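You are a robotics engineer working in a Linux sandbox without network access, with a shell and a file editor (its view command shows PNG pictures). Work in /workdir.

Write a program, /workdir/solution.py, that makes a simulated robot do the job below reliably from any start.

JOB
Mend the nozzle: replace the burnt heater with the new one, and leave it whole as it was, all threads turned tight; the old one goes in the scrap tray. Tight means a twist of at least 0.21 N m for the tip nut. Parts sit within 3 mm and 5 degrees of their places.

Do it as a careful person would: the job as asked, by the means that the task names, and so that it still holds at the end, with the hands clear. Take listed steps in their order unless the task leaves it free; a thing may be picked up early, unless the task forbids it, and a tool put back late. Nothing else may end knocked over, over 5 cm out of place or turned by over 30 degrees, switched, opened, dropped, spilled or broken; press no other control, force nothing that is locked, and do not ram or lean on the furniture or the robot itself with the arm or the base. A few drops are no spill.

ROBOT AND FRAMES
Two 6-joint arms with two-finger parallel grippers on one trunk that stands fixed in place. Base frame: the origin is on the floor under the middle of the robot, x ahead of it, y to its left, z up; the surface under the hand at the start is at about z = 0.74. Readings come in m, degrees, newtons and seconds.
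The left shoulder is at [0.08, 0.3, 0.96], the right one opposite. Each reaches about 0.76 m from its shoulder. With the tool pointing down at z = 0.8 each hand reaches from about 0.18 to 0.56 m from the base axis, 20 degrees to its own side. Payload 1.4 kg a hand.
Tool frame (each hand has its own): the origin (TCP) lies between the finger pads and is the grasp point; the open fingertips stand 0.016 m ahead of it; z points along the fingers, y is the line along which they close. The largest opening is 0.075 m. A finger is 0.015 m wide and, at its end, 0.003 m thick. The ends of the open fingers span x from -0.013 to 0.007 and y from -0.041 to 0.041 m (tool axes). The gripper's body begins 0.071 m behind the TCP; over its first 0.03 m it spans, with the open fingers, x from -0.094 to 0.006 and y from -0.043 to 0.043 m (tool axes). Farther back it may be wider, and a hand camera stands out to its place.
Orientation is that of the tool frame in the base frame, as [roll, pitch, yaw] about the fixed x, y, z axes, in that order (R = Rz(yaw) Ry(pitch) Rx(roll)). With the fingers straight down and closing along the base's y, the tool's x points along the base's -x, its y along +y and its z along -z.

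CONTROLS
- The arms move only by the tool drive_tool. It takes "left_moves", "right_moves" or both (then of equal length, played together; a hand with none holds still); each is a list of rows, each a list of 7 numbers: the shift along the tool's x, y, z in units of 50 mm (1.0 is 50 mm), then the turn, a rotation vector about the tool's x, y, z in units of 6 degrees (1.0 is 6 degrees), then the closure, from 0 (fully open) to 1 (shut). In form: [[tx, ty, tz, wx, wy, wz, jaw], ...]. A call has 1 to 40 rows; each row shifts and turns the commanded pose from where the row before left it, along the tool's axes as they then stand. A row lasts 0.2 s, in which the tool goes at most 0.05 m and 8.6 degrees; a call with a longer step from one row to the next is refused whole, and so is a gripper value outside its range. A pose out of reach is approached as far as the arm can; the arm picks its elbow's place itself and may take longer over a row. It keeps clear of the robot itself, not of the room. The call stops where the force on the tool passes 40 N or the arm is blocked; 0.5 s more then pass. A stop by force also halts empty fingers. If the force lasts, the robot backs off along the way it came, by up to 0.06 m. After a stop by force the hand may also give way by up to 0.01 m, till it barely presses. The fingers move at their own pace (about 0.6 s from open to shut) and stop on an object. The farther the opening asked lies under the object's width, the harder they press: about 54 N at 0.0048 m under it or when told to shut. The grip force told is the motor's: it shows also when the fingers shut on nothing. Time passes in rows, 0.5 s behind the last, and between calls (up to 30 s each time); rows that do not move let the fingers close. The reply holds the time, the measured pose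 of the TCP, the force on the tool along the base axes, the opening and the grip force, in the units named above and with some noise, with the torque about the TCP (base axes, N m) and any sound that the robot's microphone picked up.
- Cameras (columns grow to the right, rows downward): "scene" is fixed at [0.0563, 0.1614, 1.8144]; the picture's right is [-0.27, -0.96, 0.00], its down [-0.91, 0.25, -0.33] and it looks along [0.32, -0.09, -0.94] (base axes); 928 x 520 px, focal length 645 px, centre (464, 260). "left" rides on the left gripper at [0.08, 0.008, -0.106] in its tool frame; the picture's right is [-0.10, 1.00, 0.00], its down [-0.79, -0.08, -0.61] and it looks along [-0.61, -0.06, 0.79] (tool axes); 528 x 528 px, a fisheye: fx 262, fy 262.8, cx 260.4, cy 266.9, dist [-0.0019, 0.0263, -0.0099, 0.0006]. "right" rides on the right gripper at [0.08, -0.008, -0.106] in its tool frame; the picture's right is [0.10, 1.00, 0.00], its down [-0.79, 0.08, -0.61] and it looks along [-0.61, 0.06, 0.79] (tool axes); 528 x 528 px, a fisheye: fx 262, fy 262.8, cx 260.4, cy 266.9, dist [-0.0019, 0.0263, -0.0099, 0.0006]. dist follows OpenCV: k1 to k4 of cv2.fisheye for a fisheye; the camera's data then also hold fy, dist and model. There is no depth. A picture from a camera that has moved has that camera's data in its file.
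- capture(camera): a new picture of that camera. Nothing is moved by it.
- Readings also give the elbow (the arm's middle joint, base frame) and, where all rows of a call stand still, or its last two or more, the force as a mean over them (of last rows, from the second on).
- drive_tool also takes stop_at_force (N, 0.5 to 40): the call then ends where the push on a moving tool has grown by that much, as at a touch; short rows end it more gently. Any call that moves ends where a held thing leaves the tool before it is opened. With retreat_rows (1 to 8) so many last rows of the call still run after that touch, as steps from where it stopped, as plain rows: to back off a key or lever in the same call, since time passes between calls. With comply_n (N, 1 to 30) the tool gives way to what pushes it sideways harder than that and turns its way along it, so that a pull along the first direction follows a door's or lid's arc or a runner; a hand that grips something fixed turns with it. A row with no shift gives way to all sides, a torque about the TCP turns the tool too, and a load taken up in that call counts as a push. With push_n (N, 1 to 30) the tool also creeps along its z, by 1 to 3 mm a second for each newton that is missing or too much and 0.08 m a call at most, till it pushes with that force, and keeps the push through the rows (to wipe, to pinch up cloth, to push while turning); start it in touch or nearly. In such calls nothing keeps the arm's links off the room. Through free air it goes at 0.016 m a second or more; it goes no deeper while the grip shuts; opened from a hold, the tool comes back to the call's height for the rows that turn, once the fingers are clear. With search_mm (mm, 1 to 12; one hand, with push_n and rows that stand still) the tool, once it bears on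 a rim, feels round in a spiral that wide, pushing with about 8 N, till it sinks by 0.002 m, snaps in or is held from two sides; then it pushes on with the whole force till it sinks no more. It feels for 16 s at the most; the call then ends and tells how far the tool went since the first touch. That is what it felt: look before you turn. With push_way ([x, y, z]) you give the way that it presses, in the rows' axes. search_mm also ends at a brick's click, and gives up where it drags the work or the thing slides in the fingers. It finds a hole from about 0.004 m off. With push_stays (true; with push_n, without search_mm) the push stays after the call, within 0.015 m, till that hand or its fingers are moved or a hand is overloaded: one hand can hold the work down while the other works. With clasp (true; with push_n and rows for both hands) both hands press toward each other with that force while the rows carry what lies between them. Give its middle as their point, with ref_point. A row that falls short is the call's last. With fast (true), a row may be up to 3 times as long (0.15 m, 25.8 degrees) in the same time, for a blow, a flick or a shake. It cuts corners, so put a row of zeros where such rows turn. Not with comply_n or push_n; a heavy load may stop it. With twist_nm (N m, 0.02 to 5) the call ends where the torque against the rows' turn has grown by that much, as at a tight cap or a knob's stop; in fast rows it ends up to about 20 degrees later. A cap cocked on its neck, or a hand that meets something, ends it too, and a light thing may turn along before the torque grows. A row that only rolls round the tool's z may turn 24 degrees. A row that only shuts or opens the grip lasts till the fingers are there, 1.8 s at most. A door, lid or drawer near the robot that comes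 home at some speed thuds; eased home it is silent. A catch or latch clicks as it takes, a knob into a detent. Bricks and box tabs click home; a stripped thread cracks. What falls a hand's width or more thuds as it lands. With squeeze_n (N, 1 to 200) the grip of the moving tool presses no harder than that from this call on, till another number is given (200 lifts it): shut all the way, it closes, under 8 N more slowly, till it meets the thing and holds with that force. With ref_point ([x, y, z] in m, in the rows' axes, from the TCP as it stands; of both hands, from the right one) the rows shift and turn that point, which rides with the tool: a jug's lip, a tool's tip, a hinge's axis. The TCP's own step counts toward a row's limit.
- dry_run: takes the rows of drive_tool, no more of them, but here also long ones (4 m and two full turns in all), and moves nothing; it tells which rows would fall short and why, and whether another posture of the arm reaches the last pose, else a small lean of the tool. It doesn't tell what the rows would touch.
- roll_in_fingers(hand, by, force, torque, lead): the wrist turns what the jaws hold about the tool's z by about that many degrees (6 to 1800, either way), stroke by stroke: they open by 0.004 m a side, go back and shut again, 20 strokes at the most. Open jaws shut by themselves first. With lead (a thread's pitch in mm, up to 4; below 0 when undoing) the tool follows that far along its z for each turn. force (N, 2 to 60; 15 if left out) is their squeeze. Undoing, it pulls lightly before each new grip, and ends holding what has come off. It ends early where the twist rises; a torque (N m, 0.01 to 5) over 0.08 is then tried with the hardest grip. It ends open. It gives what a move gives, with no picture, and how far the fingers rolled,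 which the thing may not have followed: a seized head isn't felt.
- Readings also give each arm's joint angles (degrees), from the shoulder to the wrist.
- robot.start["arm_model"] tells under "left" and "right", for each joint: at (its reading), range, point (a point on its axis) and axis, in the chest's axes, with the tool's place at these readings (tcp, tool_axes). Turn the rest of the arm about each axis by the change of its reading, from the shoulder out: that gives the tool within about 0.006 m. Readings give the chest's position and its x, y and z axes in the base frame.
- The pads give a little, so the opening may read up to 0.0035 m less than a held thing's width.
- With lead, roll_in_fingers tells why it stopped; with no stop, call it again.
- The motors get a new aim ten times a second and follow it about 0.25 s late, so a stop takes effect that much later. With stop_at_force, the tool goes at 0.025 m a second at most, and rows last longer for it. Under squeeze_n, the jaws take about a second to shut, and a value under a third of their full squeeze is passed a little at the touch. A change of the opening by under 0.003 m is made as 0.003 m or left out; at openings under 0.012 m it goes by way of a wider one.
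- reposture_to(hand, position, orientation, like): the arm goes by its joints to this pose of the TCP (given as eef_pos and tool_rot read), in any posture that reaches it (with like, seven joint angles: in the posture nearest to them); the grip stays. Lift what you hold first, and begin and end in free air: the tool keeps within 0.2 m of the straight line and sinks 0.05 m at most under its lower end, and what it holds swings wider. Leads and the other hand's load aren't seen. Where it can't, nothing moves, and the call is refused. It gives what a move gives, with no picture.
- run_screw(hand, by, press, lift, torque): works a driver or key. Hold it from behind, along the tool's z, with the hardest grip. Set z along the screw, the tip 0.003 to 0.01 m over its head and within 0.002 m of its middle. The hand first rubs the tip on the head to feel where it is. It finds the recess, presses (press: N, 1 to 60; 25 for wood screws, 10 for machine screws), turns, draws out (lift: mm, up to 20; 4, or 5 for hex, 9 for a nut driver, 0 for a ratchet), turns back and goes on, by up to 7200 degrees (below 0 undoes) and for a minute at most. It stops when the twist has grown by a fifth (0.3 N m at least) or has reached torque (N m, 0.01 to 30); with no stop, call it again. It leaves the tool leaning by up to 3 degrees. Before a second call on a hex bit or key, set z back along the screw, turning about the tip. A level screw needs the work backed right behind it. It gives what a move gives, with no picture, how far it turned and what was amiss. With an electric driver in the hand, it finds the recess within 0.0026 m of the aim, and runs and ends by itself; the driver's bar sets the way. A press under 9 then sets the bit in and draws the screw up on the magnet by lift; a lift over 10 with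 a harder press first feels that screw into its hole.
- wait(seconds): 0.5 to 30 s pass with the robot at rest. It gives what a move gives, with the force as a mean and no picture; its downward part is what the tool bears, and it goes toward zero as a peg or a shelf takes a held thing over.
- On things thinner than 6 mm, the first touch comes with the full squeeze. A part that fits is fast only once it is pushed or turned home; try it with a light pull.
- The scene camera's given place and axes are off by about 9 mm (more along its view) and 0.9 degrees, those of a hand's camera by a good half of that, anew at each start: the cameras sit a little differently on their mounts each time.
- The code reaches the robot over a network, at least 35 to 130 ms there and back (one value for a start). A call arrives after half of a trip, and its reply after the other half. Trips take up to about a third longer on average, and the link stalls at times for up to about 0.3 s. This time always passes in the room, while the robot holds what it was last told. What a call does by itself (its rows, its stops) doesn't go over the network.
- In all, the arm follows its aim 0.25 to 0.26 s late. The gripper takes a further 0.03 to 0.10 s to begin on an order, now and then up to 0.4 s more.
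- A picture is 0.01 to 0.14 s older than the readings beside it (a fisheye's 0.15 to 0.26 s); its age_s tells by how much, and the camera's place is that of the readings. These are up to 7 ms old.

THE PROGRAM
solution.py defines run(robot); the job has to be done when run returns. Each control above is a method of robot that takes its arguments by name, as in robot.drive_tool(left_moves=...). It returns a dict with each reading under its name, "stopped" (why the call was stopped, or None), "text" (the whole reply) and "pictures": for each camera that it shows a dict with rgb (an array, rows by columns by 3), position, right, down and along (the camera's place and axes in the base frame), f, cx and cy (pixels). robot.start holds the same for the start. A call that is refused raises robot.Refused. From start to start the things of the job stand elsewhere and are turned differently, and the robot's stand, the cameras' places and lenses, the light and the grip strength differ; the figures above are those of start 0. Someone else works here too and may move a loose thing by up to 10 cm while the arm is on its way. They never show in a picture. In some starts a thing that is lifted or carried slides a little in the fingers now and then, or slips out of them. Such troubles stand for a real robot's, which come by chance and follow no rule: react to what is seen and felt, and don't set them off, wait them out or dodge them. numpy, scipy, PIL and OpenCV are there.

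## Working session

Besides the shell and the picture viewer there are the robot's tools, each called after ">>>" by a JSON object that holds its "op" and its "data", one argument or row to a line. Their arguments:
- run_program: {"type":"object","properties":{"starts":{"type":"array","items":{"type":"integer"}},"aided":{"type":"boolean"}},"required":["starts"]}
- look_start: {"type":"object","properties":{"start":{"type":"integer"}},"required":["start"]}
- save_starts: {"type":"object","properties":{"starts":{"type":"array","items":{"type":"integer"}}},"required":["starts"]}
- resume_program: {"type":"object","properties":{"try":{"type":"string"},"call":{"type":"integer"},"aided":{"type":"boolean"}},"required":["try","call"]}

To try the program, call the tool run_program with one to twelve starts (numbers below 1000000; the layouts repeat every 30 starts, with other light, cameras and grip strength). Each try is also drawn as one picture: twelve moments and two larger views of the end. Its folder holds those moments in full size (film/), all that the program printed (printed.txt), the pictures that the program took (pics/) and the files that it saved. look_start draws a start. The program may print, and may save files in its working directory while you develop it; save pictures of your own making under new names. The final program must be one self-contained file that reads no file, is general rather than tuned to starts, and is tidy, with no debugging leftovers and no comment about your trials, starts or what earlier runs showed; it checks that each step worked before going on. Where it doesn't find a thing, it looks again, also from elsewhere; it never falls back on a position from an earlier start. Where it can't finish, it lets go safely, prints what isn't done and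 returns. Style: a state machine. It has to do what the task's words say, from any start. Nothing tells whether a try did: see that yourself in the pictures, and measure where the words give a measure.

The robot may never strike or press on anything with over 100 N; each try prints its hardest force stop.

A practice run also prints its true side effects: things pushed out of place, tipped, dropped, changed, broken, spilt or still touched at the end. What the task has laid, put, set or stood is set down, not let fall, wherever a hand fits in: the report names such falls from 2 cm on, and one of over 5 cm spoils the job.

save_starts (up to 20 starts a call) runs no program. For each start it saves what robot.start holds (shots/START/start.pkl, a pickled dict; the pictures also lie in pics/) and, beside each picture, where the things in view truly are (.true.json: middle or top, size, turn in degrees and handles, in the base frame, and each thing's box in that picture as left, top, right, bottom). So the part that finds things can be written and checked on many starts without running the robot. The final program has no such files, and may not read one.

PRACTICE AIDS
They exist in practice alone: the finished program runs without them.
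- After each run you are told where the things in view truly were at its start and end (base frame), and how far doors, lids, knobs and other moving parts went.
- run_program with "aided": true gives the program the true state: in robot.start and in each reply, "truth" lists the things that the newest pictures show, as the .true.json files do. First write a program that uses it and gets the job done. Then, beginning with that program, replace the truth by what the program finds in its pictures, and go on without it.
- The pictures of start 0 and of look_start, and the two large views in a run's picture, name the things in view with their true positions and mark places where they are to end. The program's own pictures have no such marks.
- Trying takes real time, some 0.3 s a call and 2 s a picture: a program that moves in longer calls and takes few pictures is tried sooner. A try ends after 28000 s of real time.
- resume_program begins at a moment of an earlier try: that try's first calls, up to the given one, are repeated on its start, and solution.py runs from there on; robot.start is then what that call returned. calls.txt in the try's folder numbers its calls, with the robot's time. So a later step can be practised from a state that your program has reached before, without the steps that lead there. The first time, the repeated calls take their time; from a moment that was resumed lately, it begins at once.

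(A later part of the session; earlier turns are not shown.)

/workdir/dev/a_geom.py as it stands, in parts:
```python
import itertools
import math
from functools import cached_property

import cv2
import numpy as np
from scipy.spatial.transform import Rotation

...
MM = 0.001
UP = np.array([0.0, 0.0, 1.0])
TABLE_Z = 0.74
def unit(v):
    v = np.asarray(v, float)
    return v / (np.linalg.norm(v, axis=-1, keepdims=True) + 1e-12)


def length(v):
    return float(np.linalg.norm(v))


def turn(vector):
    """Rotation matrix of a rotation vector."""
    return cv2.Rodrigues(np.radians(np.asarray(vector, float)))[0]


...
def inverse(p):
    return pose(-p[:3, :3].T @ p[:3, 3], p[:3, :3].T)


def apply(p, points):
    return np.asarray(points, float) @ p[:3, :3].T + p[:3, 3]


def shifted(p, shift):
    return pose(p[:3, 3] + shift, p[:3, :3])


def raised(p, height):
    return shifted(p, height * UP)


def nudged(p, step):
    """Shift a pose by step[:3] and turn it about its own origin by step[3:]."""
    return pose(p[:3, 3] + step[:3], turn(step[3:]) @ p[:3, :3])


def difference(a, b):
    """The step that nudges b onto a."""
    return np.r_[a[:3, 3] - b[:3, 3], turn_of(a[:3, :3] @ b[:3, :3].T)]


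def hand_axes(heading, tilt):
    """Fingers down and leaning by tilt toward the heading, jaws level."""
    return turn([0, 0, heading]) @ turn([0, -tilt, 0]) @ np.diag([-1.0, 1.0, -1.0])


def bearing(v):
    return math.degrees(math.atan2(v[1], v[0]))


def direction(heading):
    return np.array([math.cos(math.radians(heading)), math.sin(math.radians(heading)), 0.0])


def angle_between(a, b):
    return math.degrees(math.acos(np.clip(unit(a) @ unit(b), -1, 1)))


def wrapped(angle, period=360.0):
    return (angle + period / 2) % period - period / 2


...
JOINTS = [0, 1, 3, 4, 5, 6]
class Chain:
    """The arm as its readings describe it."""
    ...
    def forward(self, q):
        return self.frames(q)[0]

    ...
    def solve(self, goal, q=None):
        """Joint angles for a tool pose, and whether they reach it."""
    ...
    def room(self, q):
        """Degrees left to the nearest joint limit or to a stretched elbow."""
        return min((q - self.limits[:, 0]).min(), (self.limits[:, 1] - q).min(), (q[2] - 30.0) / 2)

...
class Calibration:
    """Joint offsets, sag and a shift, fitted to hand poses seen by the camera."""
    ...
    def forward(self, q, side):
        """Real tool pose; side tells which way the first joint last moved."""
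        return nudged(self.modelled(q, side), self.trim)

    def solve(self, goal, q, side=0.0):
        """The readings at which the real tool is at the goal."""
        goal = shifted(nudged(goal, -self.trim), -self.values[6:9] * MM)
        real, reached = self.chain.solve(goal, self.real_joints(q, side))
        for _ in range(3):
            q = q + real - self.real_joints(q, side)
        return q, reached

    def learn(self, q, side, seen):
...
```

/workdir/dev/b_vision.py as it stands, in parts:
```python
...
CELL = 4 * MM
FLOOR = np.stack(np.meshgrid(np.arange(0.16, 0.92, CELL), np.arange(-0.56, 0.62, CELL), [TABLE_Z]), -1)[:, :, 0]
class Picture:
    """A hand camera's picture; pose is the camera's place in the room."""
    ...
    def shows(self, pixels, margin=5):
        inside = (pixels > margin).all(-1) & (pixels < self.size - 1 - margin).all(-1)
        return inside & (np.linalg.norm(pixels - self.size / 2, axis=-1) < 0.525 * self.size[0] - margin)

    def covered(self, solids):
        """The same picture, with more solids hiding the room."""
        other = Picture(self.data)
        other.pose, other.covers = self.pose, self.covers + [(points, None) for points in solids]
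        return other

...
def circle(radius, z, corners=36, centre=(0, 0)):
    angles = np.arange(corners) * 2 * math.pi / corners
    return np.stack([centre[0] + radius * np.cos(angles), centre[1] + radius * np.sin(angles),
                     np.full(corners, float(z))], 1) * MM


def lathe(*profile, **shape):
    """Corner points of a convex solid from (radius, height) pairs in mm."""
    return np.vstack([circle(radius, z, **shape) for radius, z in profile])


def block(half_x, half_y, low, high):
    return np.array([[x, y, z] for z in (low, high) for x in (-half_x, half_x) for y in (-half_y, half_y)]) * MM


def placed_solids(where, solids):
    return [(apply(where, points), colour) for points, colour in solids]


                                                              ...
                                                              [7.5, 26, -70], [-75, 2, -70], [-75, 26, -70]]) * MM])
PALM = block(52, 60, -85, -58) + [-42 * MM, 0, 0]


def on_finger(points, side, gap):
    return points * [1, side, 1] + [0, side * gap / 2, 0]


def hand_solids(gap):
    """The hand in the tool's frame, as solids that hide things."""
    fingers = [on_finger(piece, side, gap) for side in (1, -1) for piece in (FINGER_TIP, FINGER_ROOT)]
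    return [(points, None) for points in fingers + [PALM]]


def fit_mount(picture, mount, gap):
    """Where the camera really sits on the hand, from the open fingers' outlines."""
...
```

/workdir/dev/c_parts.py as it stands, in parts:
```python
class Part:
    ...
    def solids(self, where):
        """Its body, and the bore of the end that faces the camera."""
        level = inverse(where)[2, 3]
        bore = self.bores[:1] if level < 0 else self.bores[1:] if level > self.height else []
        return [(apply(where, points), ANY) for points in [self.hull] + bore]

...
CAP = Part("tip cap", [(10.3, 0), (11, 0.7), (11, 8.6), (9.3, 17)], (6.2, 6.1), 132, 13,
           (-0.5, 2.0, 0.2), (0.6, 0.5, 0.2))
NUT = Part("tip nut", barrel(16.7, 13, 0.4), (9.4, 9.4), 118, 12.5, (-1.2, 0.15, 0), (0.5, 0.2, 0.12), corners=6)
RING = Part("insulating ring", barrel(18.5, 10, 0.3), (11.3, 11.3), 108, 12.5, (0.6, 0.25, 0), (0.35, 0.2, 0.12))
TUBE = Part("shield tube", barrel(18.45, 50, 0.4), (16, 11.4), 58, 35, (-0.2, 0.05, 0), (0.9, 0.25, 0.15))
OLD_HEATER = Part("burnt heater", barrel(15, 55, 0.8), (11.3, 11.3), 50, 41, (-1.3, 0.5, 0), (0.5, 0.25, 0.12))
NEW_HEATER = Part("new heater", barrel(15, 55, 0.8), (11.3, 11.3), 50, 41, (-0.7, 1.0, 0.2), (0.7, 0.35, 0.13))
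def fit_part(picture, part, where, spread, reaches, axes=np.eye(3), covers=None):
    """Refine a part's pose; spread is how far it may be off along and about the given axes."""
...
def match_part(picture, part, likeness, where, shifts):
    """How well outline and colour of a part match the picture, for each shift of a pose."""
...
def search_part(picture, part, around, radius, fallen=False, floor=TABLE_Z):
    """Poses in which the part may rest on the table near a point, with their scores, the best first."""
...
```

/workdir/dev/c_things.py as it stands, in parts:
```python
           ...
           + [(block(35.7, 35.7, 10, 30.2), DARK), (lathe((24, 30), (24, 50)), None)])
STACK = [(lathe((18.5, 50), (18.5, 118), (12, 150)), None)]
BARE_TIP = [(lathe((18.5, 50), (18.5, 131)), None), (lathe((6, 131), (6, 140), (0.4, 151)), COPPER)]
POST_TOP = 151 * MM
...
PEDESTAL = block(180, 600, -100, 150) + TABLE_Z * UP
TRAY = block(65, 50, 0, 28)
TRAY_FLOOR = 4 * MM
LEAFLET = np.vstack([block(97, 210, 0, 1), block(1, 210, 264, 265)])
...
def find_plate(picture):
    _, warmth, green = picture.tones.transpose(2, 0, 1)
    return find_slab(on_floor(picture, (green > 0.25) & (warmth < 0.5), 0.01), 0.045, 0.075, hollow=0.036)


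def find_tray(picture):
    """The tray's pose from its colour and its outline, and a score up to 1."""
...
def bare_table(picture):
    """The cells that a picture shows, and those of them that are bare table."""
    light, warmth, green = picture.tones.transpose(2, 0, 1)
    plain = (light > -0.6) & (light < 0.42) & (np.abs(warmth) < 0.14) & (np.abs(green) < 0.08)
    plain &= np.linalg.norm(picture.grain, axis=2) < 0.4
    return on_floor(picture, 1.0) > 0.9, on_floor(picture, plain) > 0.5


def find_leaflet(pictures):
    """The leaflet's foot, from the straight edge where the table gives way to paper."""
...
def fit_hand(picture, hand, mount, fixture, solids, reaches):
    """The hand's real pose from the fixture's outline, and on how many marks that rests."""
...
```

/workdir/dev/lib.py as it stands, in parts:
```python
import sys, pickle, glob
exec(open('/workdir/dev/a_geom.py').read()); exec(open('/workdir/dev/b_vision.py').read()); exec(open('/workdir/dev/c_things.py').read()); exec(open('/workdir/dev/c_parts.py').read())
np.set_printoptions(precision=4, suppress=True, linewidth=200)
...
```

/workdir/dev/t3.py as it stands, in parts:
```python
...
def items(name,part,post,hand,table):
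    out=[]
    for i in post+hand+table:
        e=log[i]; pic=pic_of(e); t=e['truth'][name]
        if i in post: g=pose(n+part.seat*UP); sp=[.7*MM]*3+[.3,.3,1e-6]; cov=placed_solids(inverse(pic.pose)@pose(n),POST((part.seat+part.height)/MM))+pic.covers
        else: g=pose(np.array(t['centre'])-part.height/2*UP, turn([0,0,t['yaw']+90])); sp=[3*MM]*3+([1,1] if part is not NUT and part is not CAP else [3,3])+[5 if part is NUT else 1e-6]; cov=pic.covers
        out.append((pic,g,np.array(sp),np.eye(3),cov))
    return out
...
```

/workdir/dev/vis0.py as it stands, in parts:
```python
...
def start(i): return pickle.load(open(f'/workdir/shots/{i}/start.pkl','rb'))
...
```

```bash
cd /workdir/dev; python3 - <<'E'
s=open('a_geom.py').read()
s=s.replace("from scipy.spatial.transform import Rotation","from scipy.spatial import ConvexHull\nfrom scipy.spatial.transform import Rotation")
s=s.replace("import math\n","import math\nfrom collections import namedtuple\n")
open('a_geom.py','w').write(s)
E
cat > d_arm.py <<'E'
# ---------------------------------------------------------------------------
# One arm: friction-compensated moves of the real hand
# ---------------------------------------------------------------------------
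FULL_GAP = 0.075
GRIP_POINT = np.array([0.0, 0.0, 7 * MM])


class Trouble(Exception):
    """A step didn't work; the text says what was seen or felt."""


def hand_at(point, heading, tilt):
    """The tool pose that has the middle of the pads at a point."""
    axes = hand_axes(heading, tilt)
    return pose(np.asarray(point) - axes @ GRIP_POINT, axes)


def balls(points, radius=0.0):
    return np.c_[points, np.full(len(points), radius)]


def hand_balls(gap):
    """Centres and radii of balls that outline the hand, in the tool's frame."""
    finger = []
    for z in np.linspace(15, -58, 8):
        back, thickness = (np.interp(z, [-58, -36, -13, 15], sizes) for sizes in ([-94, -48, -29, -6], [26, 17, 8, 3]))
        finger += [[x, y, z] for x in np.linspace(back, 8, 2 + int(-back // 20)) for y in (0, thickness)]
    palm = [[x, y, -60] for x in range(-90, 11, 20) for y in range(-50, 51, 20)]
    return np.vstack([balls(on_finger(np.array(finger) * MM, side, gap)) for side in (1, -1)]
                     + [balls(np.array(palm) * MM, 2 * MM),
                        balls(np.array([[-44, 0, z] for z in range(-115, -260, -35)]) * MM, 50 * MM),
                        balls(np.array([[x, 0, -120] for x in (15, 35, 55)]) * MM, 15 * MM),
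                        balls(np.array([[85, 0, -112]]) * MM, 30 * MM)])


class Hold:
    """A part between the jaws; inhand is its pose in the tool's frame."""

    def __init__(self, part, inhand):
        self.part, self.inhand = part, inhand

    @classmethod
    def planned(cls, part, tilt):
        return cls(part, inverse(hand_at(part.grip * UP, 0, tilt)))

    def tool(self, foot, heading):
        """The tool pose that has the part upright with its lower end at foot."""
        axis = self.inhand[:3, 2]
        across = unit([0, 1, 0] - axis * axis[1])
        rotation = turn([0, 0, heading]) @ np.array([np.cross(across, axis), across, axis])
        return pose(foot - rotation @ self.inhand[:3, 3], rotation)

    def balls(self):
        radius, height = self.part.radius / MM, self.part.height / MM
        return balls(apply(self.inhand, lathe(*[(radius, z) for z in np.linspace(0, height, 4)], corners=12)))


class Arm:
    FRICTION = np.array([0.3, 0.8, 0.55, 0.55, 0.6, 0.37])

    def __init__(self, robot, side):
        self.robot, self.side = robot, side
        self.chain = Chain(robot.start, side)
        self.calibration = Calibration(self.chain)
        self.base = self.chain.points[0]
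        self.q = self.chain.rest.copy()
        self.play = 0.0
        self.note(robot.start)
        self.command = self.read.copy()
        self.jaw = 0.0
        self.hold = None
        picture = Picture(robot.start["pictures"][side])
        self.mount = fit_mount(picture, inverse(self.read) @ picture.pose, self.gap)[0]

    def note(self, reply):
        side = self.side
        rotation = Rotation.from_euler("xyz", reply[side + "_tool_rot"], degrees=True).as_matrix()
        self.read = pose(reply[side + "_eef_pos"], rotation)
        before = self.q
        self.q = self.chain.solve(self.read, np.array(reply[side + "_joint angles"])[JOINTS])[0]
        self.play = float(np.clip(self.play + (self.q[0] - before[0]) / abs(Calibration.PLAY), -1, 1))
        self.gap = reply[side + "_finger_gap"]
        self.torque = np.array(reply[side + "_torque"], float)
        self.text = reply["text"]

    @property
    def pose(self):
        return self.calibration.forward(self.q, self.play)

    @property
    def load(self):
        """The held part's pose in the room."""
        return self.pose @ self.hold.inhand

    @property
    def lag(self):
        return self.chain.solve(self.command, self.q)[0] - self.q

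    def heading_to(self, point):
        return bearing(point - self.base)

    def joints_for(self, goal, near=None, room=2.0):
        """Joint readings that put the real hand at the goal, or None if it is out of reach."""
        q, reached = self.calibration.solve(goal, self.q if near is None else near, self.play)
        return q if reached and self.chain.room(q) >= room else None

    def grips(self, part):
        return -4 * MM < self.gap - part.width < 3 * MM

    def send(self, commands, rest=0, **options):
        """Play commanded tool poses, one row each (more where a step is long); False if a guard ends it."""
        rows = []
        scale = 3 if options.get("fast") else 1
        for goal in commands:
            step = difference(goal, self.command)
            count = math.ceil(max(length(step[:3]) / 0.045, length(step[3:]) / 8.2, 1e-6) / scale)
            for _ in range(count):
                axes = self.command[:3, :3].T
                rows.append([*axes @ step[:3] / count / 0.05, *axes @ step[3:] / count / 6, self.jaw])
                self.command = nudged(self.command, step / count)
        rows = np.array(rows + [[0.0] * 6 + [self.jaw]] * rest).tolist()
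        for first in range(0, len(rows), 40):
            reply = self.robot.drive_tool(**{self.side + "_moves": rows[first:first + 40]}, **options)
            self.note(reply)
            if reply["stopped"]:
                self.command = self.read.copy()
            if self.hold and not self.grips(self.hold.part):
                raise Trouble(f"the {self.hold.part.name} has left the fingers")
            if reply["stopped"] and "twist_nm" not in options:
                raise Trouble(f"the {self.side} hand was stopped: {reply['stopped']}")
            if reply["stopped"]:
                return False
        return True

    def line(self, goals, step, swing):
        """Joint readings along straight lines of the real hand through the goals."""
        here, path = self.pose, [self.q]
        for goal in goals:
            way = difference(goal, here)
            count = max(1, math.ceil(length(way[:3]) / step), math.ceil(length(way[3:]) / swing))
            for k in range(1, count + 1):
                path.append(self.joints_for(nudged(here, way * k / count), path[-1], room=0.0))
                if path[-1] is None:
                    raise Trouble(f"the {self.side} hand can't reach {goal[:3, 3].round(3)}")
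            here = goal
        return path[1:]

    def follow(self, path, rest=1, **options):
        """Follow joint readings, each joint led by what its friction takes."""
        commands, before = [], self.q
        for q in path:
            lead = self.FRICTION * np.clip((q - before) / 0.12, -1, 1)
            commands.append(self.chain.forward(q + lead))
            before = q
        return self.send(commands, rest, **options)

    def move(self, *goals, step=0.02, swing=7.5, **options):
        return self.follow(self.line(goals, step, swing), **options)

    def settle(self, goal, within=0.8 * MM):
        for _ in range(6):
            miss = difference(goal, self.pose)
            if length(miss[:3] * [1, 1, 0.7]) < within and length(miss[3:]) < 0.8:
                break
            self.move(goal)

    def relax(self):
        """Take back whatever the hand presses with."""
        self.send([self.read])

    def resync(self):
        """In free air, a lag beyond friction means that the command was cut short at a limit."""
        most = self.FRICTION + 0.7
        if (np.abs(self.lag) > most).any():
            self.command = self.chain.forward(self.q + np.clip(self.lag, -self.FRICTION, self.FRICTION))

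    def set_gap(self, gap, **options):
        self.jaw = float(np.clip(1 - gap / FULL_GAP, 0, 1))
        self.send([], 1, **options)

    def photo(self):
        picture = Picture(self.robot.capture(camera=self.side)["pictures"][self.side])
        picture.pose = self.pose @ self.mount
        picture.covers = placed_solids(inverse(self.mount), hand_solids(self.gap))
        return picture


E
cat > e_room.py <<'E'
# ---------------------------------------------------------------------------
# The room: what is in the way, and ways round it
# ---------------------------------------------------------------------------
# A place for a part: its foot, how far above that the hand arrives, and what may be touched there.
Site = namedtuple("Site", "foot rise touched")
LOW_THINGS = TABLE_Z + 0.055


class Room:
    def __init__(self):
        self.solids = {}
        self.bare = np.zeros(FLOOR.shape[:2], np.uint8)
        self.put("pedestal", PEDESTAL)

    def put(self, name, points):
        self.solids[name] = np.unique(ConvexHull(points).equations.round(6), axis=0)

    def see(self, picture):
        shown, bare = bare_table(picture)
        shown &= np.linalg.norm(FLOOR - picture.pose[:3, 3], axis=2) < 0.45
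        self.bare[shown] = cv2.medianBlur(np.uint8(bare | ~shown), 5)[shown]

    def clearances(self, tool, body, touched=()):
        """Distances from balls that ride on the tool to each solid and, last, to the level of low things."""
        centres, radii = apply(tool, body[:, :3]), body[:, 3]
        return np.array([((centres @ planes[:, :3].T + planes[:, 3]).max(1) - radii).min()
                         for name, planes in self.solids.items() if name not in touched]
                        + [(centres[:, 2] - radii).min() - LOW_THINGS])

    def free_spots(self):
        """Points of the table with no other thing near them."""
        space = cv2.distanceTransform(self.bare, cv2.DIST_L2, 3) * CELL
        spots = FLOOR[::4, ::4][space[::4, ::4] > 0.035]
        return [spot for spot in spots if self.clearances(pose(spot + 0.005 * UP), np.zeros((1, 4)))[:-1].min() > 0.058]

    def heading_for(self, arm, hold, site, flats=None):
        """The heading at which the arm best takes or leaves a part at a site, or None."""
        body = hand_balls(open_gap(hold.part))
        radial = arm.heading_to(site.foot)
        offsets = np.arange(-70, 71, 10) if flats is None else wrapped(flats - radial, 60) + np.array([-60, 0, 60])
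        ranked = []
        for offset in offsets:
            tool = hold.tool(site.foot, radial + offset)
            clear = min(self.clearances(raised(tool, rise), body, site.touched)[:-1].min()
                        for rise in np.linspace(0, site.rise, 4))
            if clear > 6 * MM:
                ranked.append((abs(offset) * 0.15 * MM - min(clear, 22 * MM), radial + offset))
        for _, heading in sorted(ranked):
            tool = hold.tool(site.foot, heading)
            if all(arm.joints_for(raised(tool, rise)) is not None for rise in (site.rise, 0)):
                return heading
        return None

    @staticmethod
    def lifted(arm, q, tool, level):
        """Joint readings with the hand raised to a level, and drawn in as far as that needs."""
        if tool[2, 3] >= TABLE_Z + level:
            return q
        inward = -direction(arm.heading_to(tool[:3, 3]))
        for pull in np.arange(0, 0.16, 0.025):
            found = arm.joints_for(shifted(tool, pull * inward + (TABLE_Z + level - tool[2, 3]) * UP), q)
            if found is not None:
                return found
        return q

    def travel(self, arm, goal):
        """Take the hand and its load to a pose in free air, by the lowest way that is clear."""
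        end = arm.joints_for(goal, room=0.5)
        if end is None:
            raise Trouble(f"the {arm.side} hand can't reach {goal[:3, 3].round(3)}")
        body = np.vstack([hand_balls(arm.gap)] + ([arm.hold.balls()] if arm.hold else []))
        needed = np.minimum(np.minimum(self.clearances(arm.pose, body), self.clearances(goal, body)) - 3 * MM, 0.018)
        levels = (0.0, 0.13, 0.17, 0.21, 0.245)
        ups = [self.lifted(arm, arm.q, arm.pose, level) for level in levels]
        downs = [self.lifted(arm, end, goal, level) for level in levels]
        best = (-math.inf, None)
        for up, down in sorted(itertools.product(range(len(levels)), repeat=2), key=sum):
            path = []
            for first, last in itertools.pairwise([arm.q, ups[up], downs[down], end]):
                path += list(np.linspace(first, last, math.ceil(np.abs(last - first).max() / 3.0) + 1)[1:])
            spare = min([(self.clearances(arm.calibration.forward(q, 0), body) - needed).min() for q in path] or [0])
            best = max(best, (spare, path), key=lambda item: item[0])
            if spare >= 0:
                break
        if best[0] < -0.012:
            raise Trouble(f"the {arm.side} hand has no clear way to {goal[:3, 3].round(3)}")
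        arm.follow(best[1])
        arm.resync()


def open_gap(part):
    return part.width + 0.024


E
python3 --version
```

```text
Python 3.13.15
```

```bash
cd /workdir/dev; cat >> c_parts.py <<'E'
def find_on_post(picture, part, post, levels):
    """The part's pose on the post at one of some levels, and the share of its outline that shows there."""
    likeness, shifts = part.likeness(picture), np.outer(levels, UP)
    rests = [shifted(rest, post) for rest in part.rests(False)]
    scores = np.array([match_part(picture, part, likeness, rest, shifts) for rest in rests])
    rest, level = np.unravel_index(scores.argmax(), scores.shape)
    spread = [0.6 * MM, 0.6 * MM, 2 * MM, 1.5, 1.5, 8 if part.corners == 6 else 0]
    return fit_part(picture, part, shifted(rests[rest], shifts[level]), spread, (3, 2, 2))


def find_in_hand(picture, part, where, tool):
    """The pose of a held part that may have slid or swivelled between the pads, and the share that shows."""
    axes, likeness = tool[:3, :3], part.likeness(picture)
    slides = np.array([[x, 0, z] for x in np.arange(-12, 13, 1.5) for z in np.arange(-12, 25, 1.5)]) * MM @ axes.T
    found = []
    for swivel in range(-40, 41, 5):
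        turned = tool @ pose(GRIP_POINT, turn([0, swivel, 0])) @ pose(-GRIP_POINT) @ inverse(tool) @ where
        scores = match_part(picture, part, likeness, turned, slides)
        found.append((scores.max(), shifted(turned, slides[scores.argmax()])))
    guesses = [where] + [guess for _, guess in sorted(found, key=lambda item: -item[0])[:2]]
    fits = [fit_part(picture, part, guess, [2 * MM, 0.4 * MM, 2 * MM, 0.7, 4, 0.7], (4, 3, 2, 2), axes) for guess in guesses]
    return max(fits, key=lambda fit: fit[1] + 0.08 * (fit is fits[0]))


E
python3 - <<'E'
s=open('d_arm.py').read()
s=s.replace("GRIP_POINT = np.array([0.0, 0.0, 7 * MM])\n","")
open('d_arm.py','w').write(s)
s=open('b_vision.py').read()
s=s.replace("PALM = block(52, 60, -85, -58) + [-42 * MM, 0, 0]\n","PALM = block(52, 60, -85, -58) + [-42 * MM, 0, 0]\nGRIP_POINT = np.array([0.0, 0.0, 7 * MM])\n")
open('b_vision.py','w').write(s)
E
cat > f_job.py <<'E'
# ---------------------------------------------------------------------------
# The job, as a state machine: each state returns the next one
# ---------------------------------------------------------------------------
ORDER = [NEW_HEATER, TUBE, RING, NUT, CAP]
TILTS = (20, 25, 30, 35)
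SQUEEZE = 40
OVER_POST = POST_TOP + 0.022
OVER_TABLE = 0.065
THREAD_PITCH = 1.5 * MM
THREAD_END = NUT.seat + 9.5 * MM
NUT_TORQUE = 0.45
MOST_TROUBLES = 14
MOST_STATES = 160


class Job:
    def __init__(self, robot):
        self.arms = [Arm(robot, "left"), Arm(robot, "right")]
        self.arm = self.arms[0]
        self.room = Room()
        self.fixture = None
        self.tray = None
        self.stack = [OLD_HEATER, TUBE, RING, NUT, CAP]
        self.loose = {}
        self.scrapped = False
        self.tight = False
        self.part = None
        self.troubles = 0

    def run(self, state):
        for _ in range(MOST_STATES):
            try:
                state = state()
            except Trouble as trouble:
                print(f"Trouble: {trouble}.")
                self.troubles += 1
                state = self.recover if self.troubles < MOST_TROUBLES else None
            if state is None:
                break

    # -- What is known ------------------------------------------------------
    @property
    def post(self):
        return self.fixture[:3, 3]

    @property
    def worker(self):
        return self.arms[0]

    def lay(self, part, where):
        self.loose[part] = where
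        self.room.put(part, apply(where, part.hull))

    def forget(self, part):
        self.loose.pop(part, None)
        self.room.solids.pop(part, None)

    def post_site(self, part):
        return Site(self.post + part.seat * UP, OVER_POST - part.seat, ("post",))

    def table_site(self, part, foot):
        return Site(foot, OVER_TABLE, (part,))

    def tray_sites(self):
        """The tray's middle, and the place in it that is nearest to the arm at work."""
        nearest = np.clip(apply(inverse(self.tray), self.arm.base), [-0.025, -0.012, 0], [0.025, 0.012, 0])
        return [Site(apply(self.tray, spot + TRAY_FLOOR * UP), OVER_TABLE, ("tray", OLD_HEATER))
                for spot in (np.zeros(3), nearest)]

    def first_fit(self, arm, hold, sites):
        """The first of some sites that the arm can serve with a hold, and its heading there."""
        for site in sites:
            heading = self.room.heading_for(arm, hold, site)
            if heading is not None:
                return site, heading
        return None

    # -- Looking ------------------------------------------------------------
    def look(self):
        """Take a picture, and learn from it how the part sits in the hand and where the hand is."""
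        arm = self.arm
        picture = arm.photo()
        if arm.hold:
            where, arm.hold.shown = find_in_hand(picture, arm.hold.part, arm.load, arm.pose)
            if arm.hold.shown > 0.45:
                arm.hold.inhand = inverse(arm.pose) @ where
            picture = picture.covered([apply(inverse(arm.mount) @ arm.hold.inhand, arm.hold.part.hull)])
        for reaches in ((5, 3, 2, 2), (20, 12, 8, 5, 3, 2, 2)):
            seen, marks = fit_hand(picture, arm.pose, arm.mount, self.fixture, STACK, reaches)
            picture.sighted = marks >= 150
            if picture.sighted:
                arm.calibration.learn(arm.q, arm.play, seen)
                picture.pose = arm.pose @ arm.mount
                break
        self.room.see(picture)
        return picture

    def vantages(self, target):
        """Take the hand to places from which its camera sees the table round a target."""
        arm = self.arm
        radial, distance = arm.heading_to(target), length((target - arm.base)[:2])
        for back, swivel in ((0.06, 0), (0.02, 50), (0.02, -45), (0.13, 0)):
            point = arm.base + np.clip(distance - back, 0.3, 0.48) * direction(radial)
            tool = hand_at([*point[:2], TABLE_Z + 0.21], radial + swivel, 22)
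            if arm.joints_for(tool) is not None and self.room.clearances(tool, hand_balls(arm.gap)).min() > 0.02:
                self.room.travel(arm, tool)
                yield

    def register(self, target):
        """Find the fixture with an arm that hasn't seen it yet; the first sight of it fixes its place."""
        arm = self.arm
        for _ in self.vantages(target):
            picture = arm.photo()
            guess, score = find_plate(picture)
            if score < 0.2:
                continue
            seen, marks = fit_hand(picture, arm.pose, arm.mount, guess, STACK, (16, 10, 6, 4, 3, 2, 2))
            if marks < 90:
                continue
            if self.fixture is None:
                self.fixture = nudged(seen, difference(arm.pose, seen) * [1, 1, 0, 0, 0, 1]) @ inverse(seen) @ guess
            if guess[:3, 0] @ self.fixture[:3, 0] < 0:
                guess = guess @ pose(rotation=turn([0, 0, 180]))
            arm.calibration.learn(arm.q, arm.play, self.fixture @ inverse(guess) @ seen)
            return True
        return False

    def stow(self, arm):
        side = math.copysign(1, arm.base[1])
        self.room.travel(arm, hand_at([0.33, side * 0.42, TABLE_Z + 0.215], side * 24, 10))

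    def use(self, arm):
        """Hand the space over the table to one arm."""
        if arm is not self.arm:
            self.stow(self.arm)
            self.arm = arm
        if self.fixture is not None and not arm.calibration.sightings and not self.register(self.post):
            raise Trouble(f"the {arm.side} camera doesn't find the fixture")

    def spot(self, picture, part, around, radius, fallen=False):
        """Whether the picture shows a loose part near a point; if so its place is noted."""
        others = [other.middle(where) for other, where in self.loose.items() if other is not part]
        for score, where in search_part(picture, part, around, radius, fallen):
            middle = part.middle(where)
            if score > 0.28 and all(length((middle - other)[:2]) > 0.02 for other in others + [self.post]):
                self.lay(part, where)
                return True
        return False

    def spot_tray(self, picture):
        tray, score = find_tray(picture)
        if score > 0.35:
            self.tray = tray
            self.room.put("tray", apply(tray, TRAY))
        return score > 0.35

    def on_post(self, part, levels):
        """Look at the post: the part's level and pose on it."""
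        where, share = find_on_post(self.look(), part, self.post, levels)
        if share < 0.4:
            raise Trouble(f"the {part.name} doesn't show on the post")
        return where[2, 3] - TABLE_Z, where

    # -- Handling -----------------------------------------------------------
    def grip(self, part, squeeze=SQUEEZE):
        self.arm.set_gap(0.0, squeeze_n=squeeze)
        if not self.arm.grips(part):
            raise Trouble(f"the jaws shut to {self.arm.gap / MM:.1f} mm, not on the {part.name}")

    def lower(self, foot, heading, step):
        """Lower the held part toward foot until it meets something; how far above foot it then is."""
        arm = self.arm
        aim = arm.load[2, 3] - foot[2]
        while aim > -0.012 and arm.load[2, 3] - foot[2] - aim < 3.5 * MM:
            aim -= step
            arm.move(arm.hold.tool(foot + aim * UP, heading), step=step)
        return arm.load[2, 3] - foot[2]

    def let_go(self, rise):
        arm = self.arm
        part, arm.hold = arm.hold.part, None
        arm.relax()
        arm.set_gap(open_gap(part))
        arm.move(raised(arm.pose, rise))

    def set_down(self, site, heading):
        """Stand the held part on a level surface, and return where it was left."""
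        arm = self.arm
        arm.move(arm.hold.tool(site.foot + 7 * MM * UP, heading))
        height = self.lower(site.foot, heading, 3 * MM)
        if abs(height) > 8 * MM:
            raise Trouble(f"the {arm.hold.part.name} came to rest {height / MM:.0f} mm off the surface")
        where = pose([*arm.load[:2, 3], site.foot[2]], turn([0, 0, heading]))
        self.let_go(site.rise)
        return where

    def stroke_range(self):
        """The hold, and the headings between which the hand can turn the nut."""
        arm, body = self.worker, hand_balls(open_gap(NUT))
        radial = arm.heading_to(self.post)
        for span, tilt, offset in itertools.product((120, 60), (15, 20, 25), (0, -10, 10, -20, 20, -30, 30)):
            hold = Hold.planned(NUT, tilt)
            headings = radial + offset + np.linspace(-span / 2, span / 2, 5)
            tools = [hold.tool(self.post + level * UP, heading) for heading in headings for level in (NUT.seat, POST_TOP)]
            if (all(self.room.clearances(tool, body, ("post",)).min() > 0.015 for tool in tools)
                    and all(arm.joints_for(tool) is not None for tool in tools)):
                return hold, headings[0], headings[-1]
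        raise Trouble("the hand has no room to turn the nut")

    def swing(self, hold, level, heading, **options):
        """Turn the hand about the post to a heading."""
        arm = self.arm
        start = heading + wrapped(bearing(arm.pose[:3, 1]) - 90 - heading)
        count = max(1, math.ceil(abs(heading - start) / (20 if options.get("fast") else 7.5)))
        goals = [hold.tool(self.post + level * UP, h) for h in np.linspace(start, heading, count + 1)[1:]]
        return arm.move(*goals, swing=25, **options)

    def nut_place(self, level):
        """The nut's level and the heading of its corners, as the camera sees them."""
        level, where = self.on_post(NUT, level + np.arange(-4, 4.1, 0.5) * MM)
        return level, bearing(where[:3, 0])

    # -- States -------------------------------------------------------------
    def survey(self):
        """Find the fixture, and from round it the leaflet, the tray and the new heater."""
        for arm in self.arms:
            arm.move(raised(arm.pose, max(0.0, TABLE_Z + 0.215 - arm.pose[2, 3])))
        self.stow(self.arms[1])
        for arm in self.arms:
            if self.fixture is None:
                self.use(arm)
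                self.register(np.array([0.44, math.copysign(0.18, arm.base[1]), TABLE_Z]))
        if self.fixture is None:
            print("The nozzle is nowhere to be seen.")
            return None
        for name, points in FIXTURE_HULLS.items():
            self.room.put(name, apply(self.fixture, points))
        self.arms.sort(key=lambda arm: length(self.post - arm.base))
        self.use(self.worker)
        pictures = []
        for _ in self.vantages(self.post):
            pictures.append(self.look())
            leaflet, score = find_leaflet(pictures)
            if score > 0.3:
                self.room.put("leaflet", apply(leaflet, LEAFLET))
            self.spot_tray(pictures[-1])
            if NEW_HEATER not in self.loose:
                self.spot(pictures[-1], NEW_HEATER, self.post, 0.35)
        return self.choose

    def choose(self):
        if self.fixture is None:
            return self.survey
        if self.arm.hold:
            return self.deliver
        missing = [part for part in ORDER + [OLD_HEATER] if part not in self.stack and part not in self.loose]
        if missing or self.tray is None:
            self.part = missing[0] if missing else None
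            return self.seek
        if OLD_HEATER in self.stack:
            self.part = self.stack[-1]
            return self.unscrew if self.part is NUT else self.take_off
        if self.stack[-1:] == [NUT] and not self.tight:
            return self.tighten
        if self.scrapped and self.stack == ORDER:
            return self.inspect
        self.part = ORDER[len(self.stack)] if self.scrapped else OLD_HEATER
        return self.pick_up

    def seek(self):
        """Look all over the table for the part, or for the tray."""
        part = self.part
        for arm, across in itertools.product(list(self.arms), (None, 0.3, 0.0)):
            self.use(arm)
            target = self.post if across is None else np.array([0.45, math.copysign(across, arm.base[1]), TABLE_Z])
            for _ in self.vantages(target):
                picture = self.look()
                if self.spot(picture, part, target, 0.35, fallen=True) if part else self.spot_tray(picture):
                    return self.choose
        print(f"The {part.name if part else 'scrap tray'} is nowhere to be seen.")
        return None

    def take_off(self):
        """Grip the topmost part and draw it off the post."""
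        part, arm = self.part, self.worker
        self.use(arm)
        site = self.post_site(part)
        holds = [Hold.planned(part, tilt) for tilt in TILTS]
        if part is OLD_HEATER:
            holds.sort(key=lambda hold: self.first_fit(arm, hold, self.tray_sites()) is None)
        hold = next((hold for hold in holds if self.first_fit(arm, hold, [site])), None)
        if hold is None:
            raise Trouble(f"the hand has no room to take off the {part.name}")
        heading = self.room.heading_for(arm, hold, site)
        arm.set_gap(open_gap(part))
        self.room.travel(arm, hold.tool(self.post + (OVER_POST + 0.01 - part.grip) * UP, heading))
        self.on_post(part, [part.seat])
        arm.move(hold.tool(site.foot + 0.004 * UP, heading))
        self.look()
        arm.settle(hold.tool(site.foot, heading))
        self.grip(part)
        return self.draw_off(hold, heading)

    def draw_off(self, hold, heading):
        arm, part = self.arm, hold.part
        arm.hold = Hold(part, hold.inhand)
        self.stack.remove(part)
        arm.move(hold.tool(self.post + OVER_POST * UP, heading), step=0.008)
        if arm.load[2, 3] < TABLE_Z + POST_TOP + 5 * MM:
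            raise Trouble(f"the {part.name} doesn't come off")
        self.look()
        return self.deliver

    def unscrew(self):
        """Turn the nut back stroke by stroke, until it comes up at a light pull."""
        arm = self.worker
        self.use(arm)
        hold, low, high = self.stroke_range()
        arm.set_gap(open_gap(NUT))
        self.room.travel(arm, hold.tool(self.post + (POST_TOP + 0.015) * UP, (low + high) / 2))
        level, corners = self.nut_place(NUT.seat + 4 * MM)
        arm.move(hold.tool(self.post + level * UP, (low + high) / 2))
        self.tight = False
        for stroke in range(round(3600 / (high - low))):
            heading = low + (corners - low + 8) % 60 - 8
            self.swing(hold, level, heading, fast=True)
            if stroke % 4 == 0:
                level, corners = self.nut_place(level)
                heading += wrapped(corners - heading, 60)
                arm.settle(hold.tool(self.post + level * UP, heading))
            self.grip(NUT, 50)
            level += THREAD_PITCH * (high - heading) / 360
            self.swing(hold, level, high)
            if level > THREAD_END - 1.5 * MM:
                before = arm.pose[2, 3]
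                arm.move(hold.tool(self.post + (level + 0.01) * UP, high))
                if arm.pose[2, 3] > before + 5 * MM:
                    return self.draw_off(hold, high)
                arm.relax()
            corners = bearing(arm.pose[:3, 1]) - 90
            arm.set_gap(open_gap(NUT))
        raise Trouble("the tip nut doesn't come off its thread")

    def pick_up(self):
        """Take the part off the table, with the arm that can also bring it to its place if there is one."""
        part = self.part
        arm, hold, heading = self.plan_pick(part)
        if arm is not self.arm:
            self.use(arm)
            return self.pick_up
        arm.set_gap(open_gap(part))
        for rise, radius in ((OVER_TABLE, 0.125), (max(part.height - part.grip, 0) + 0.018, 0.025)):
            foot = self.loose[part][:3, 3]
            goal = hold.tool(foot + rise * UP, heading)
            self.room.travel(arm, goal) if rise == OVER_TABLE else arm.move(goal)
            picture = self.look()
            if not (self.spot(picture, part, foot, 0.025) or self.spot(picture, part, foot, 0.125)):
                self.forget(part)
                raise Trouble(f"the {part.name} isn't where it was")
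            if length(self.loose[part][:3, 3] - foot) > 0.012:
                arm.move(hold.tool(foot + OVER_TABLE * UP, heading))
                return self.pick_up
        where = self.loose[part]
        if part is NUT:
            heading += wrapped(bearing(where[:3, 0]) - heading, 60)
        arm.settle(hold.tool(where[:3, 3], heading))
        self.grip(part)
        arm.hold = Hold(part, hold.inhand)
        self.forget(part)
        arm.move(hold.tool(where[:3, 3] + OVER_TABLE * UP, heading))
        self.look()
        return self.deliver

    def plan_pick(self, part):
        where = self.loose[part]
        source = self.table_site(part, where[:3, 3])
        flats = bearing(where[:3, 0]) if part is NUT else None
        plans = []
        for arm, tilt in itertools.product(self.arms, TILTS):
            hold = Hold.planned(part, tilt)
            heading = self.room.heading_for(arm, hold, source, flats)
            if heading is None:
                continue
            goals = self.tray_sites() if part is OLD_HEATER else [self.post_site(part)] * (arm is self.worker)
            if self.first_fit(arm, hold, goals):
                return arm, hold, heading
            plans.append((arm, hold, heading))
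        if not plans:
            raise Trouble(f"no hand can get at the {part.name}")
        return plans[0]

    def deliver(self):
        arm, part = self.arm, self.arm.hold.part
        if part is OLD_HEATER:
            return self.scrap if self.first_fit(arm, arm.hold, self.tray_sites()) else self.park
        if arm is self.worker and self.scrapped and part is ORDER[len(self.stack)]:
            return self.put_on
        return self.park

    def park(self):
        """Stand the held part on bare table; one that the other arm has to take goes between the arms."""
        arm, part = self.arm, self.arm.hold.part
        shared = part is OLD_HEATER or arm is not self.worker
        ideal = np.array([0.36, 0, TABLE_Z]) if shared else self.post + [-0.06, math.copysign(0.14, arm.base[1]), 0]
        for spot in sorted(self.room.free_spots(), key=lambda spot: length(spot - ideal))[:60]:
            site = self.table_site(part, spot)
            heading = self.room.heading_for(arm, arm.hold, site)
            takers = self.arms if shared else [arm]
            if heading is not None and all(self.first_fit(taker, Hold.planned(part, 25), [site]) for taker in takers):
                break
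        else:
            raise Trouble(f"there is no bare place for the {part.name}")
        self.room.travel(arm, arm.hold.tool(spot + site.rise * UP, heading))
        self.look()
        if not self.room.is_bare(spot):
            return self.park
        where = self.set_down(site, heading)
        if not self.spot(self.look(), part, where[:3, 3], 0.025):
            raise Trouble(f"the {part.name} doesn't stand where it was put")
        return self.choose

    def scrap(self):
        """Stand the burnt heater in the tray."""
        arm = self.arm
        for _ in range(2):
            plan = self.first_fit(arm, arm.hold, self.tray_sites())
            if plan is None:
                return self.deliver
            site, heading = plan
            self.room.travel(arm, arm.hold.tool(site.foot + site.rise * UP, heading))
            before = self.tray
            if not self.spot_tray(self.look()):
                raise Trouble("the scrap tray isn't where it was")
            if length((self.tray - before)[:3, 3]) < 8 * MM:
                break
        else:
            return self.scrap
        self.lay(OLD_HEATER, self.set_down(site, heading))
        self.scrapped = True
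        return self.choose

    def put_on(self):
        """Thread the held part onto the post and lower it to its seat."""
        arm, hold = self.arm, self.arm.hold
        part, site = hold.part, self.post_site(hold.part)
        heading = self.room.heading_for(arm, hold, site)
        if heading is None:
            return self.park
        self.room.travel(arm, hold.tool(self.post + OVER_POST * UP, heading))
        self.look()
        arm.settle(hold.tool(self.post + (POST_TOP + 6 * MM) * UP, heading))
        if not self.look().sighted or hold.shown < 0.45:
            raise Trouble(f"the post or the {part.name} in the hand doesn't show clearly")
        rest = {NUT: THREAD_END, CAP: CAP.seat + 4 * MM}.get(part, part.seat)
        level = POST_TOP + 4 * MM
        for aside in ((0, 0), (0, 0), (1.5, 0), (-1.5, 0), (0, 1.5), (0, -1.5)):
            axis = self.post + turn([0, 0, heading]) @ [*aside, 0] * MM
            arm.settle(hold.tool(axis + level * UP, heading))
            reached = rest + self.lower(axis + rest * UP, heading, 4 * MM)
            if reached < rest + 2.5 * MM:
                return {NUT: self.start_nut, CAP: self.press_cap}.get(part, self.leave_on)
            level = reached + 5 * MM
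            arm.move(hold.tool(axis + level * UP, heading))
            self.look()
        raise Trouble(f"the {part.name} stops {(reached - rest) / MM:.0f} mm above its seat")

    def leave_on(self):
        """Let go of the part on the post, and see that it is on its seat."""
        arm, part = self.arm, self.arm.hold.part
        self.stack.append(part)
        self.let_go(TABLE_Z + OVER_POST + 0.01 - arm.pose[2, 3])
        level, _ = self.on_post(part, part.seat + np.arange(-2, 8) * MM)
        if abs(level - part.seat) > 2.5 * MM:
            raise Trouble(f"the {part.name} sits {(level - part.seat) / MM:.0f} mm off its seat")
        return self.choose

    def start_nut(self):
        """Give the nut its first turn, pressing lightly."""
        arm, hold = self.arm, self.arm.hold
        _, low, _ = self.stroke_range()
        self.swing(hold, arm.load[2, 3] - TABLE_Z - 3 * MM, low)
        self.stack.append(NUT)
        self.let_go(0.0)
        return self.tighten

    def tighten(self):
        """Run the nut down stroke by stroke, then turn it in small steps until it takes the torque."""
        arm = self.worker
        hold, low, high = self.stroke_range()
        level, corners = self.nut_place(THREAD_END - 3 * MM)
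        for stroke in range(round(3600 / (high - low))):
            heading = high - (high - corners + 8) % 60 + 8
            self.swing(hold, level, heading, fast=True)
            if stroke % 4 == 0:
                level, corners = self.nut_place(level)
                heading += wrapped(corners - heading, 60)
                arm.settle(hold.tool(self.post + level * UP, heading))
            self.grip(NUT, 40)
            level = max(NUT.seat, level - THREAD_PITCH * (heading - low) / 360)
            if level > NUT.seat + 1.2 * MM:
                self.swing(hold, level - 2 * MM, low)
            else:
                while heading > low and not self.tight:
                    heading -= 3 if arm.lag[5] < -1.0 else 12
                    self.swing(hold, level - 1 * MM, heading)
                    self.tight = arm.torque[2] > NUT_TORQUE and arm.lag[5] < -2.3 or arm.gap > NUT.width + 1 * MM
            arm.relax()
            corners = bearing(arm.pose[:3, 1]) - 90
            arm.set_gap(open_gap(NUT))
            if self.tight:
                arm.move(raised(arm.pose, POST_TOP + 0.015 - level))
                level, _ = self.nut_place(level)
                if level > NUT.seat + 2 * MM:
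                    raise Trouble(f"the tip nut is fast {(level - NUT.seat) / MM:.0f} mm above its seat")
                return self.choose
        raise Trouble("the tip nut doesn't get tight")

    def press_cap(self):
        """Push the cap down the tip until it clicks."""
        arm, hold = self.arm, self.arm.hold
        heading = bearing(arm.pose[:3, 1]) - 90
        for depth in range(4, 45, 4):
            arm.move(hold.tool(self.post + (CAP.seat - depth * MM) * UP, heading))
            if "click" in arm.text:
                break
        return self.leave_on

    def inspect(self):
        return None

    def recover(self):
        return None


def run(robot):
    job = Job(robot)
    job.run(job.survey)
E
python3 - <<'E'
s=open('c_things.py').read()
s=s.replace("STACK = [","""FIXTURE_HULLS = {"plate": block(45, 75, 0, 16), "block": np.vstack([block(36, 36, 0, 31), circle(25, 51, 8)]),
                 "post": lathe((19, 50), (19, 131), (10, 151), corners=12)}
STACK = [""",1)
open('c_things.py','w').write(s)
s=open('e_room.py').read()
s=s.replace('''    def free_spots(self):
        """Points of the table with no other thing near them."""
        space = cv2.distanceTransform(self.bare, cv2.DIST_L2, 3) * CELL
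        spots = FLOOR[::4, ::4][space[::4, ::4] > 0.035]
''','''    def is_bare(self, spot):
        return self.bare[np.linalg.norm(FLOOR - spot, axis=2) < 0.028].all()

    def free_spots(self):
        """Points of the table with no other thing near them."""
        space = cv2.distanceTransform(self.bare, cv2.DIST_L2, 3) * CELL
        spots = FLOOR[::4, ::4][space[::4, ::4] > 0.035]
''')
open('e_room.py','w').write(s)
s=open('d_arm.py').read()
s=s.replace("        self.part, self.inhand = part, inhand\n","        self.part, self.inhand = part, inhand\n        self.shown = 0.0\n")
open('d_arm.py','w').write(s)
E
cat > x_dev.py <<'E'


# ---- development harness ----
import pickle, io, os, time, traceback
np.set_printoptions(precision=4, suppress=True, linewidth=200)
LOG, OUT, STATE = [], open('dev.txt', 'w'), dict(name='', clock=0.0, truth={}, calls=0)
PARTS = {p.name: p for p in (CAP, NUT, RING, TUBE, OLD_HEATER, NEW_HEATER)}
RESUME = None
STOP_AT = None
def say(*a):
    print(f"[{STATE['calls']:4d} {STATE['clock']:6.1f}]", *a, file=OUT, flush=True)
_print = print
def print(*a, **k):
    _print(*a, **k)
    if 'file' not in k: say('>>>', *a)
class Counted:
    def __init__(self, robot): self._r, self.start, self.Refused = robot, robot.start, robot.Refused
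    def __getattr__(self, name):
        f = getattr(self._r, name)
        def g(*a, **k):
            r = f(*a, **k); STATE['calls'] += 1; STATE['clock'] = r['clock']; STATE['reply'] = r
            if name == 'capture': STATE['truth'] = {t['name']: t for t in r.get('truth', [])}
            extra = [l for l in r['text'].split('\n') if l and not l.startswith(('left', 'right', 'chest', 'clock'))]
            if name != 'capture' and (extra or r['stopped']): say('   !!', r['stopped'], extra)
            return r
        return g
def mm(v): return (np.asarray(v) * 1000).round(1)
def rel(job, p): return mm(np.asarray(p) - job.post) if job.fixture is not None else mm(p)
def true_of(job, name):
    t = STATE['truth'].get(name)
    if t is None: return None
    ny = round(job.post[1] / 0.05) * 0.05
    R = turn([0, 0, wrapped(bearing(job.fixture[:3, 0]), 180)])
    return R @ (np.array(t['centre']) - [0.48, STATE.get('ny', ny), 0.74]) + job.post, t['tilt']
def wrap(cls, name, after):
    f = getattr(cls, name)
    def g(self, *a, **k):
        r = f(self, *a, **k); after(self, r, *a, **k); return r
    setattr(cls, name, g)
def after_look(job, pic):
    a = job.arm
    for n in ('shield tube', 'tip cap'):
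        if 'ny' not in STATE and n in STATE['truth']: STATE['ny'] = round(STATE['truth'][n]['centre'][1] / .05) * .05
    LOG.append(dict(tag=STATE['name'], call=STATE['calls'], side=a.side, pic=pic.data, tool=a.pose, mount=a.mount, gap=a.gap, truth=STATE['truth'], N=job.fixture, ok=pic.sighted,
                    hold=a.hold and (a.hold.part.name, a.hold.inhand), loose={p.name: w for p, w in job.loose.items()}, stack=[p.name for p in job.stack]))
    s = f'  look#{len(LOG)-1} sighted={pic.sighted} trim={(a.calibration.trim*[1e3,1e3,1e3,1,1,1]).round(1)}'
    if a.hold:
        h = a.hold; t = true_of(job, h.part.name)
        s += f' held share={h.shown:.2f} foot_in_tool={mm(h.inhand[:3,3])} axis={h.inhand[:3,2].round(3)} lean={angle_between(a.load[:3,2],UP):.1f} foot={rel(job,a.load[:3,3])}'
        if t: s += f' err={mm(h.part.middle(a.load)-t[0])} truetilt={t[1]}'
    say(s)
def after_spot(job, r, pic, part, around, radius, fallen=False):
    t = true_of(job, part.name)
    say(f'  spot {part.name} r={radius} -> {r}', r and mm(job.loose[part][:3, 3]), ('err', mm(part.middle(job.loose[part]) - t[0])) if r and t else ('true', mm(t[0]), t[1]) if t else '')
def after_send(a, r, commands, rest=0, **k):
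    j = STATE['job']
    say(f"      {a.side[0]} n={len(commands)} {'foot' if a.hold else 'grip'}={rel(j, a.load[:3,3] if a.hold else apply(a.pose, GRIP_POINT))} hd={bearing(a.pose[:3,1])-90:.1f} lag={a.lag.round(1)} F={np.round(STATE['reply'][a.side+'_wrist_force'],0)} Mz={a.torque[2]} gap={a.gap*1000:.1f} {k or ''}")
wrap(Job, 'look', after_look); wrap(Job, 'spot', after_spot); wrap(Arm, 'send', after_send)
wrap(Job, 'spot_tray', lambda j, r, p: say('  tray', r, r and mm(j.tray[:3, 3])))
_fop = find_on_post
def find_on_post(pic, part, post, levels):
    w, s = _fop(pic, part, post, levels); t = STATE['truth'].get(part.name)
    say(f'  on_post {part.name} at {mm(w[:3,3]-post)} yaw={bearing(w[:3,0])%60:.1f} lean={angle_between(w[:3,2],UP):.1f} share={s:.2f}', t and f"true z={(t['centre'][2]-.74-part.height/2)*1000:.1f} yaw={t['yaw']%60} tilt={t['tilt']}")
    return w, s
class P(pickle.Pickler):
    def persistent_id(self, o):
        if isinstance(o, Counted): return ('robot',)
        if isinstance(o, Part): return ('part', o.name)
        if isinstance(o, type) and globals().get(o.__name__) is o and o.__module__ == Job.__module__: return ('class', o.__name__)
class U(pickle.Unpickler):
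    def persistent_load(self, i): return STATE['robot'] if i[0] == 'robot' else PARTS[i[1]] if i[0] == 'part' else globals()[i[1]]
class Halt(BaseException): pass
def staged(name):
    f = getattr(Job, name)
    def g(job):
        STATE['name'] = name
        with open(f"cp_{STATE['calls']}.pkl", 'wb') as o: P(o).dump((job, name, STATE.get('ny')))
        say(f"== {name} part={job.part and job.part.name} arm={job.arm.side} stack={len(job.stack)} cpu={time.process_time():.0f}")
        if STOP_AT and STOP_AT(job, name): raise Halt
        return f(job)
    setattr(Job, name, g)
for _n in 'survey seek take_off unscrew pick_up park scrap put_on leave_on start_nut tighten press_cap inspect recover'.split():
    if hasattr(Job, _n): staged(_n)
def run(robot):
    robot = STATE['robot'] = Counted(robot)
    try:
        if RESUME:
            job, name, ny = U(open(f'/workdir/runs/{RESUME[0]}/cp_{RESUME[1]}.pkl', 'rb')).load(); STATE['calls'] = RESUME[1]
            if ny is not None: STATE['ny'] = ny
        else:
            job, name = Job(robot), 'survey'
        STATE['job'] = job
        job.run(getattr(job, name))
    except Halt: pass
    except Exception: print(traceback.format_exc())
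    finally:
        pickle.dump(LOG, open('log.pkl', 'wb'))
        _print('end', STATE['name'], 'clock', STATE['clock'], 'calls', STATE['calls'])
E
cat > mk.sh <<'E'
cd /workdir/dev; cat a_geom.py b_vision.py c_things.py c_parts.py d_arm.py e_room.py f_job.py "$@" > ../solution.py; python3 -m py_compile ../solution.py && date
E
sh mk.sh x_dev.py; python3 -m pyflakes ../solution.py 2>&1 | head
```

```text
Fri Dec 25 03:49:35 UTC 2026
python3.13: No module named pyflakes
```

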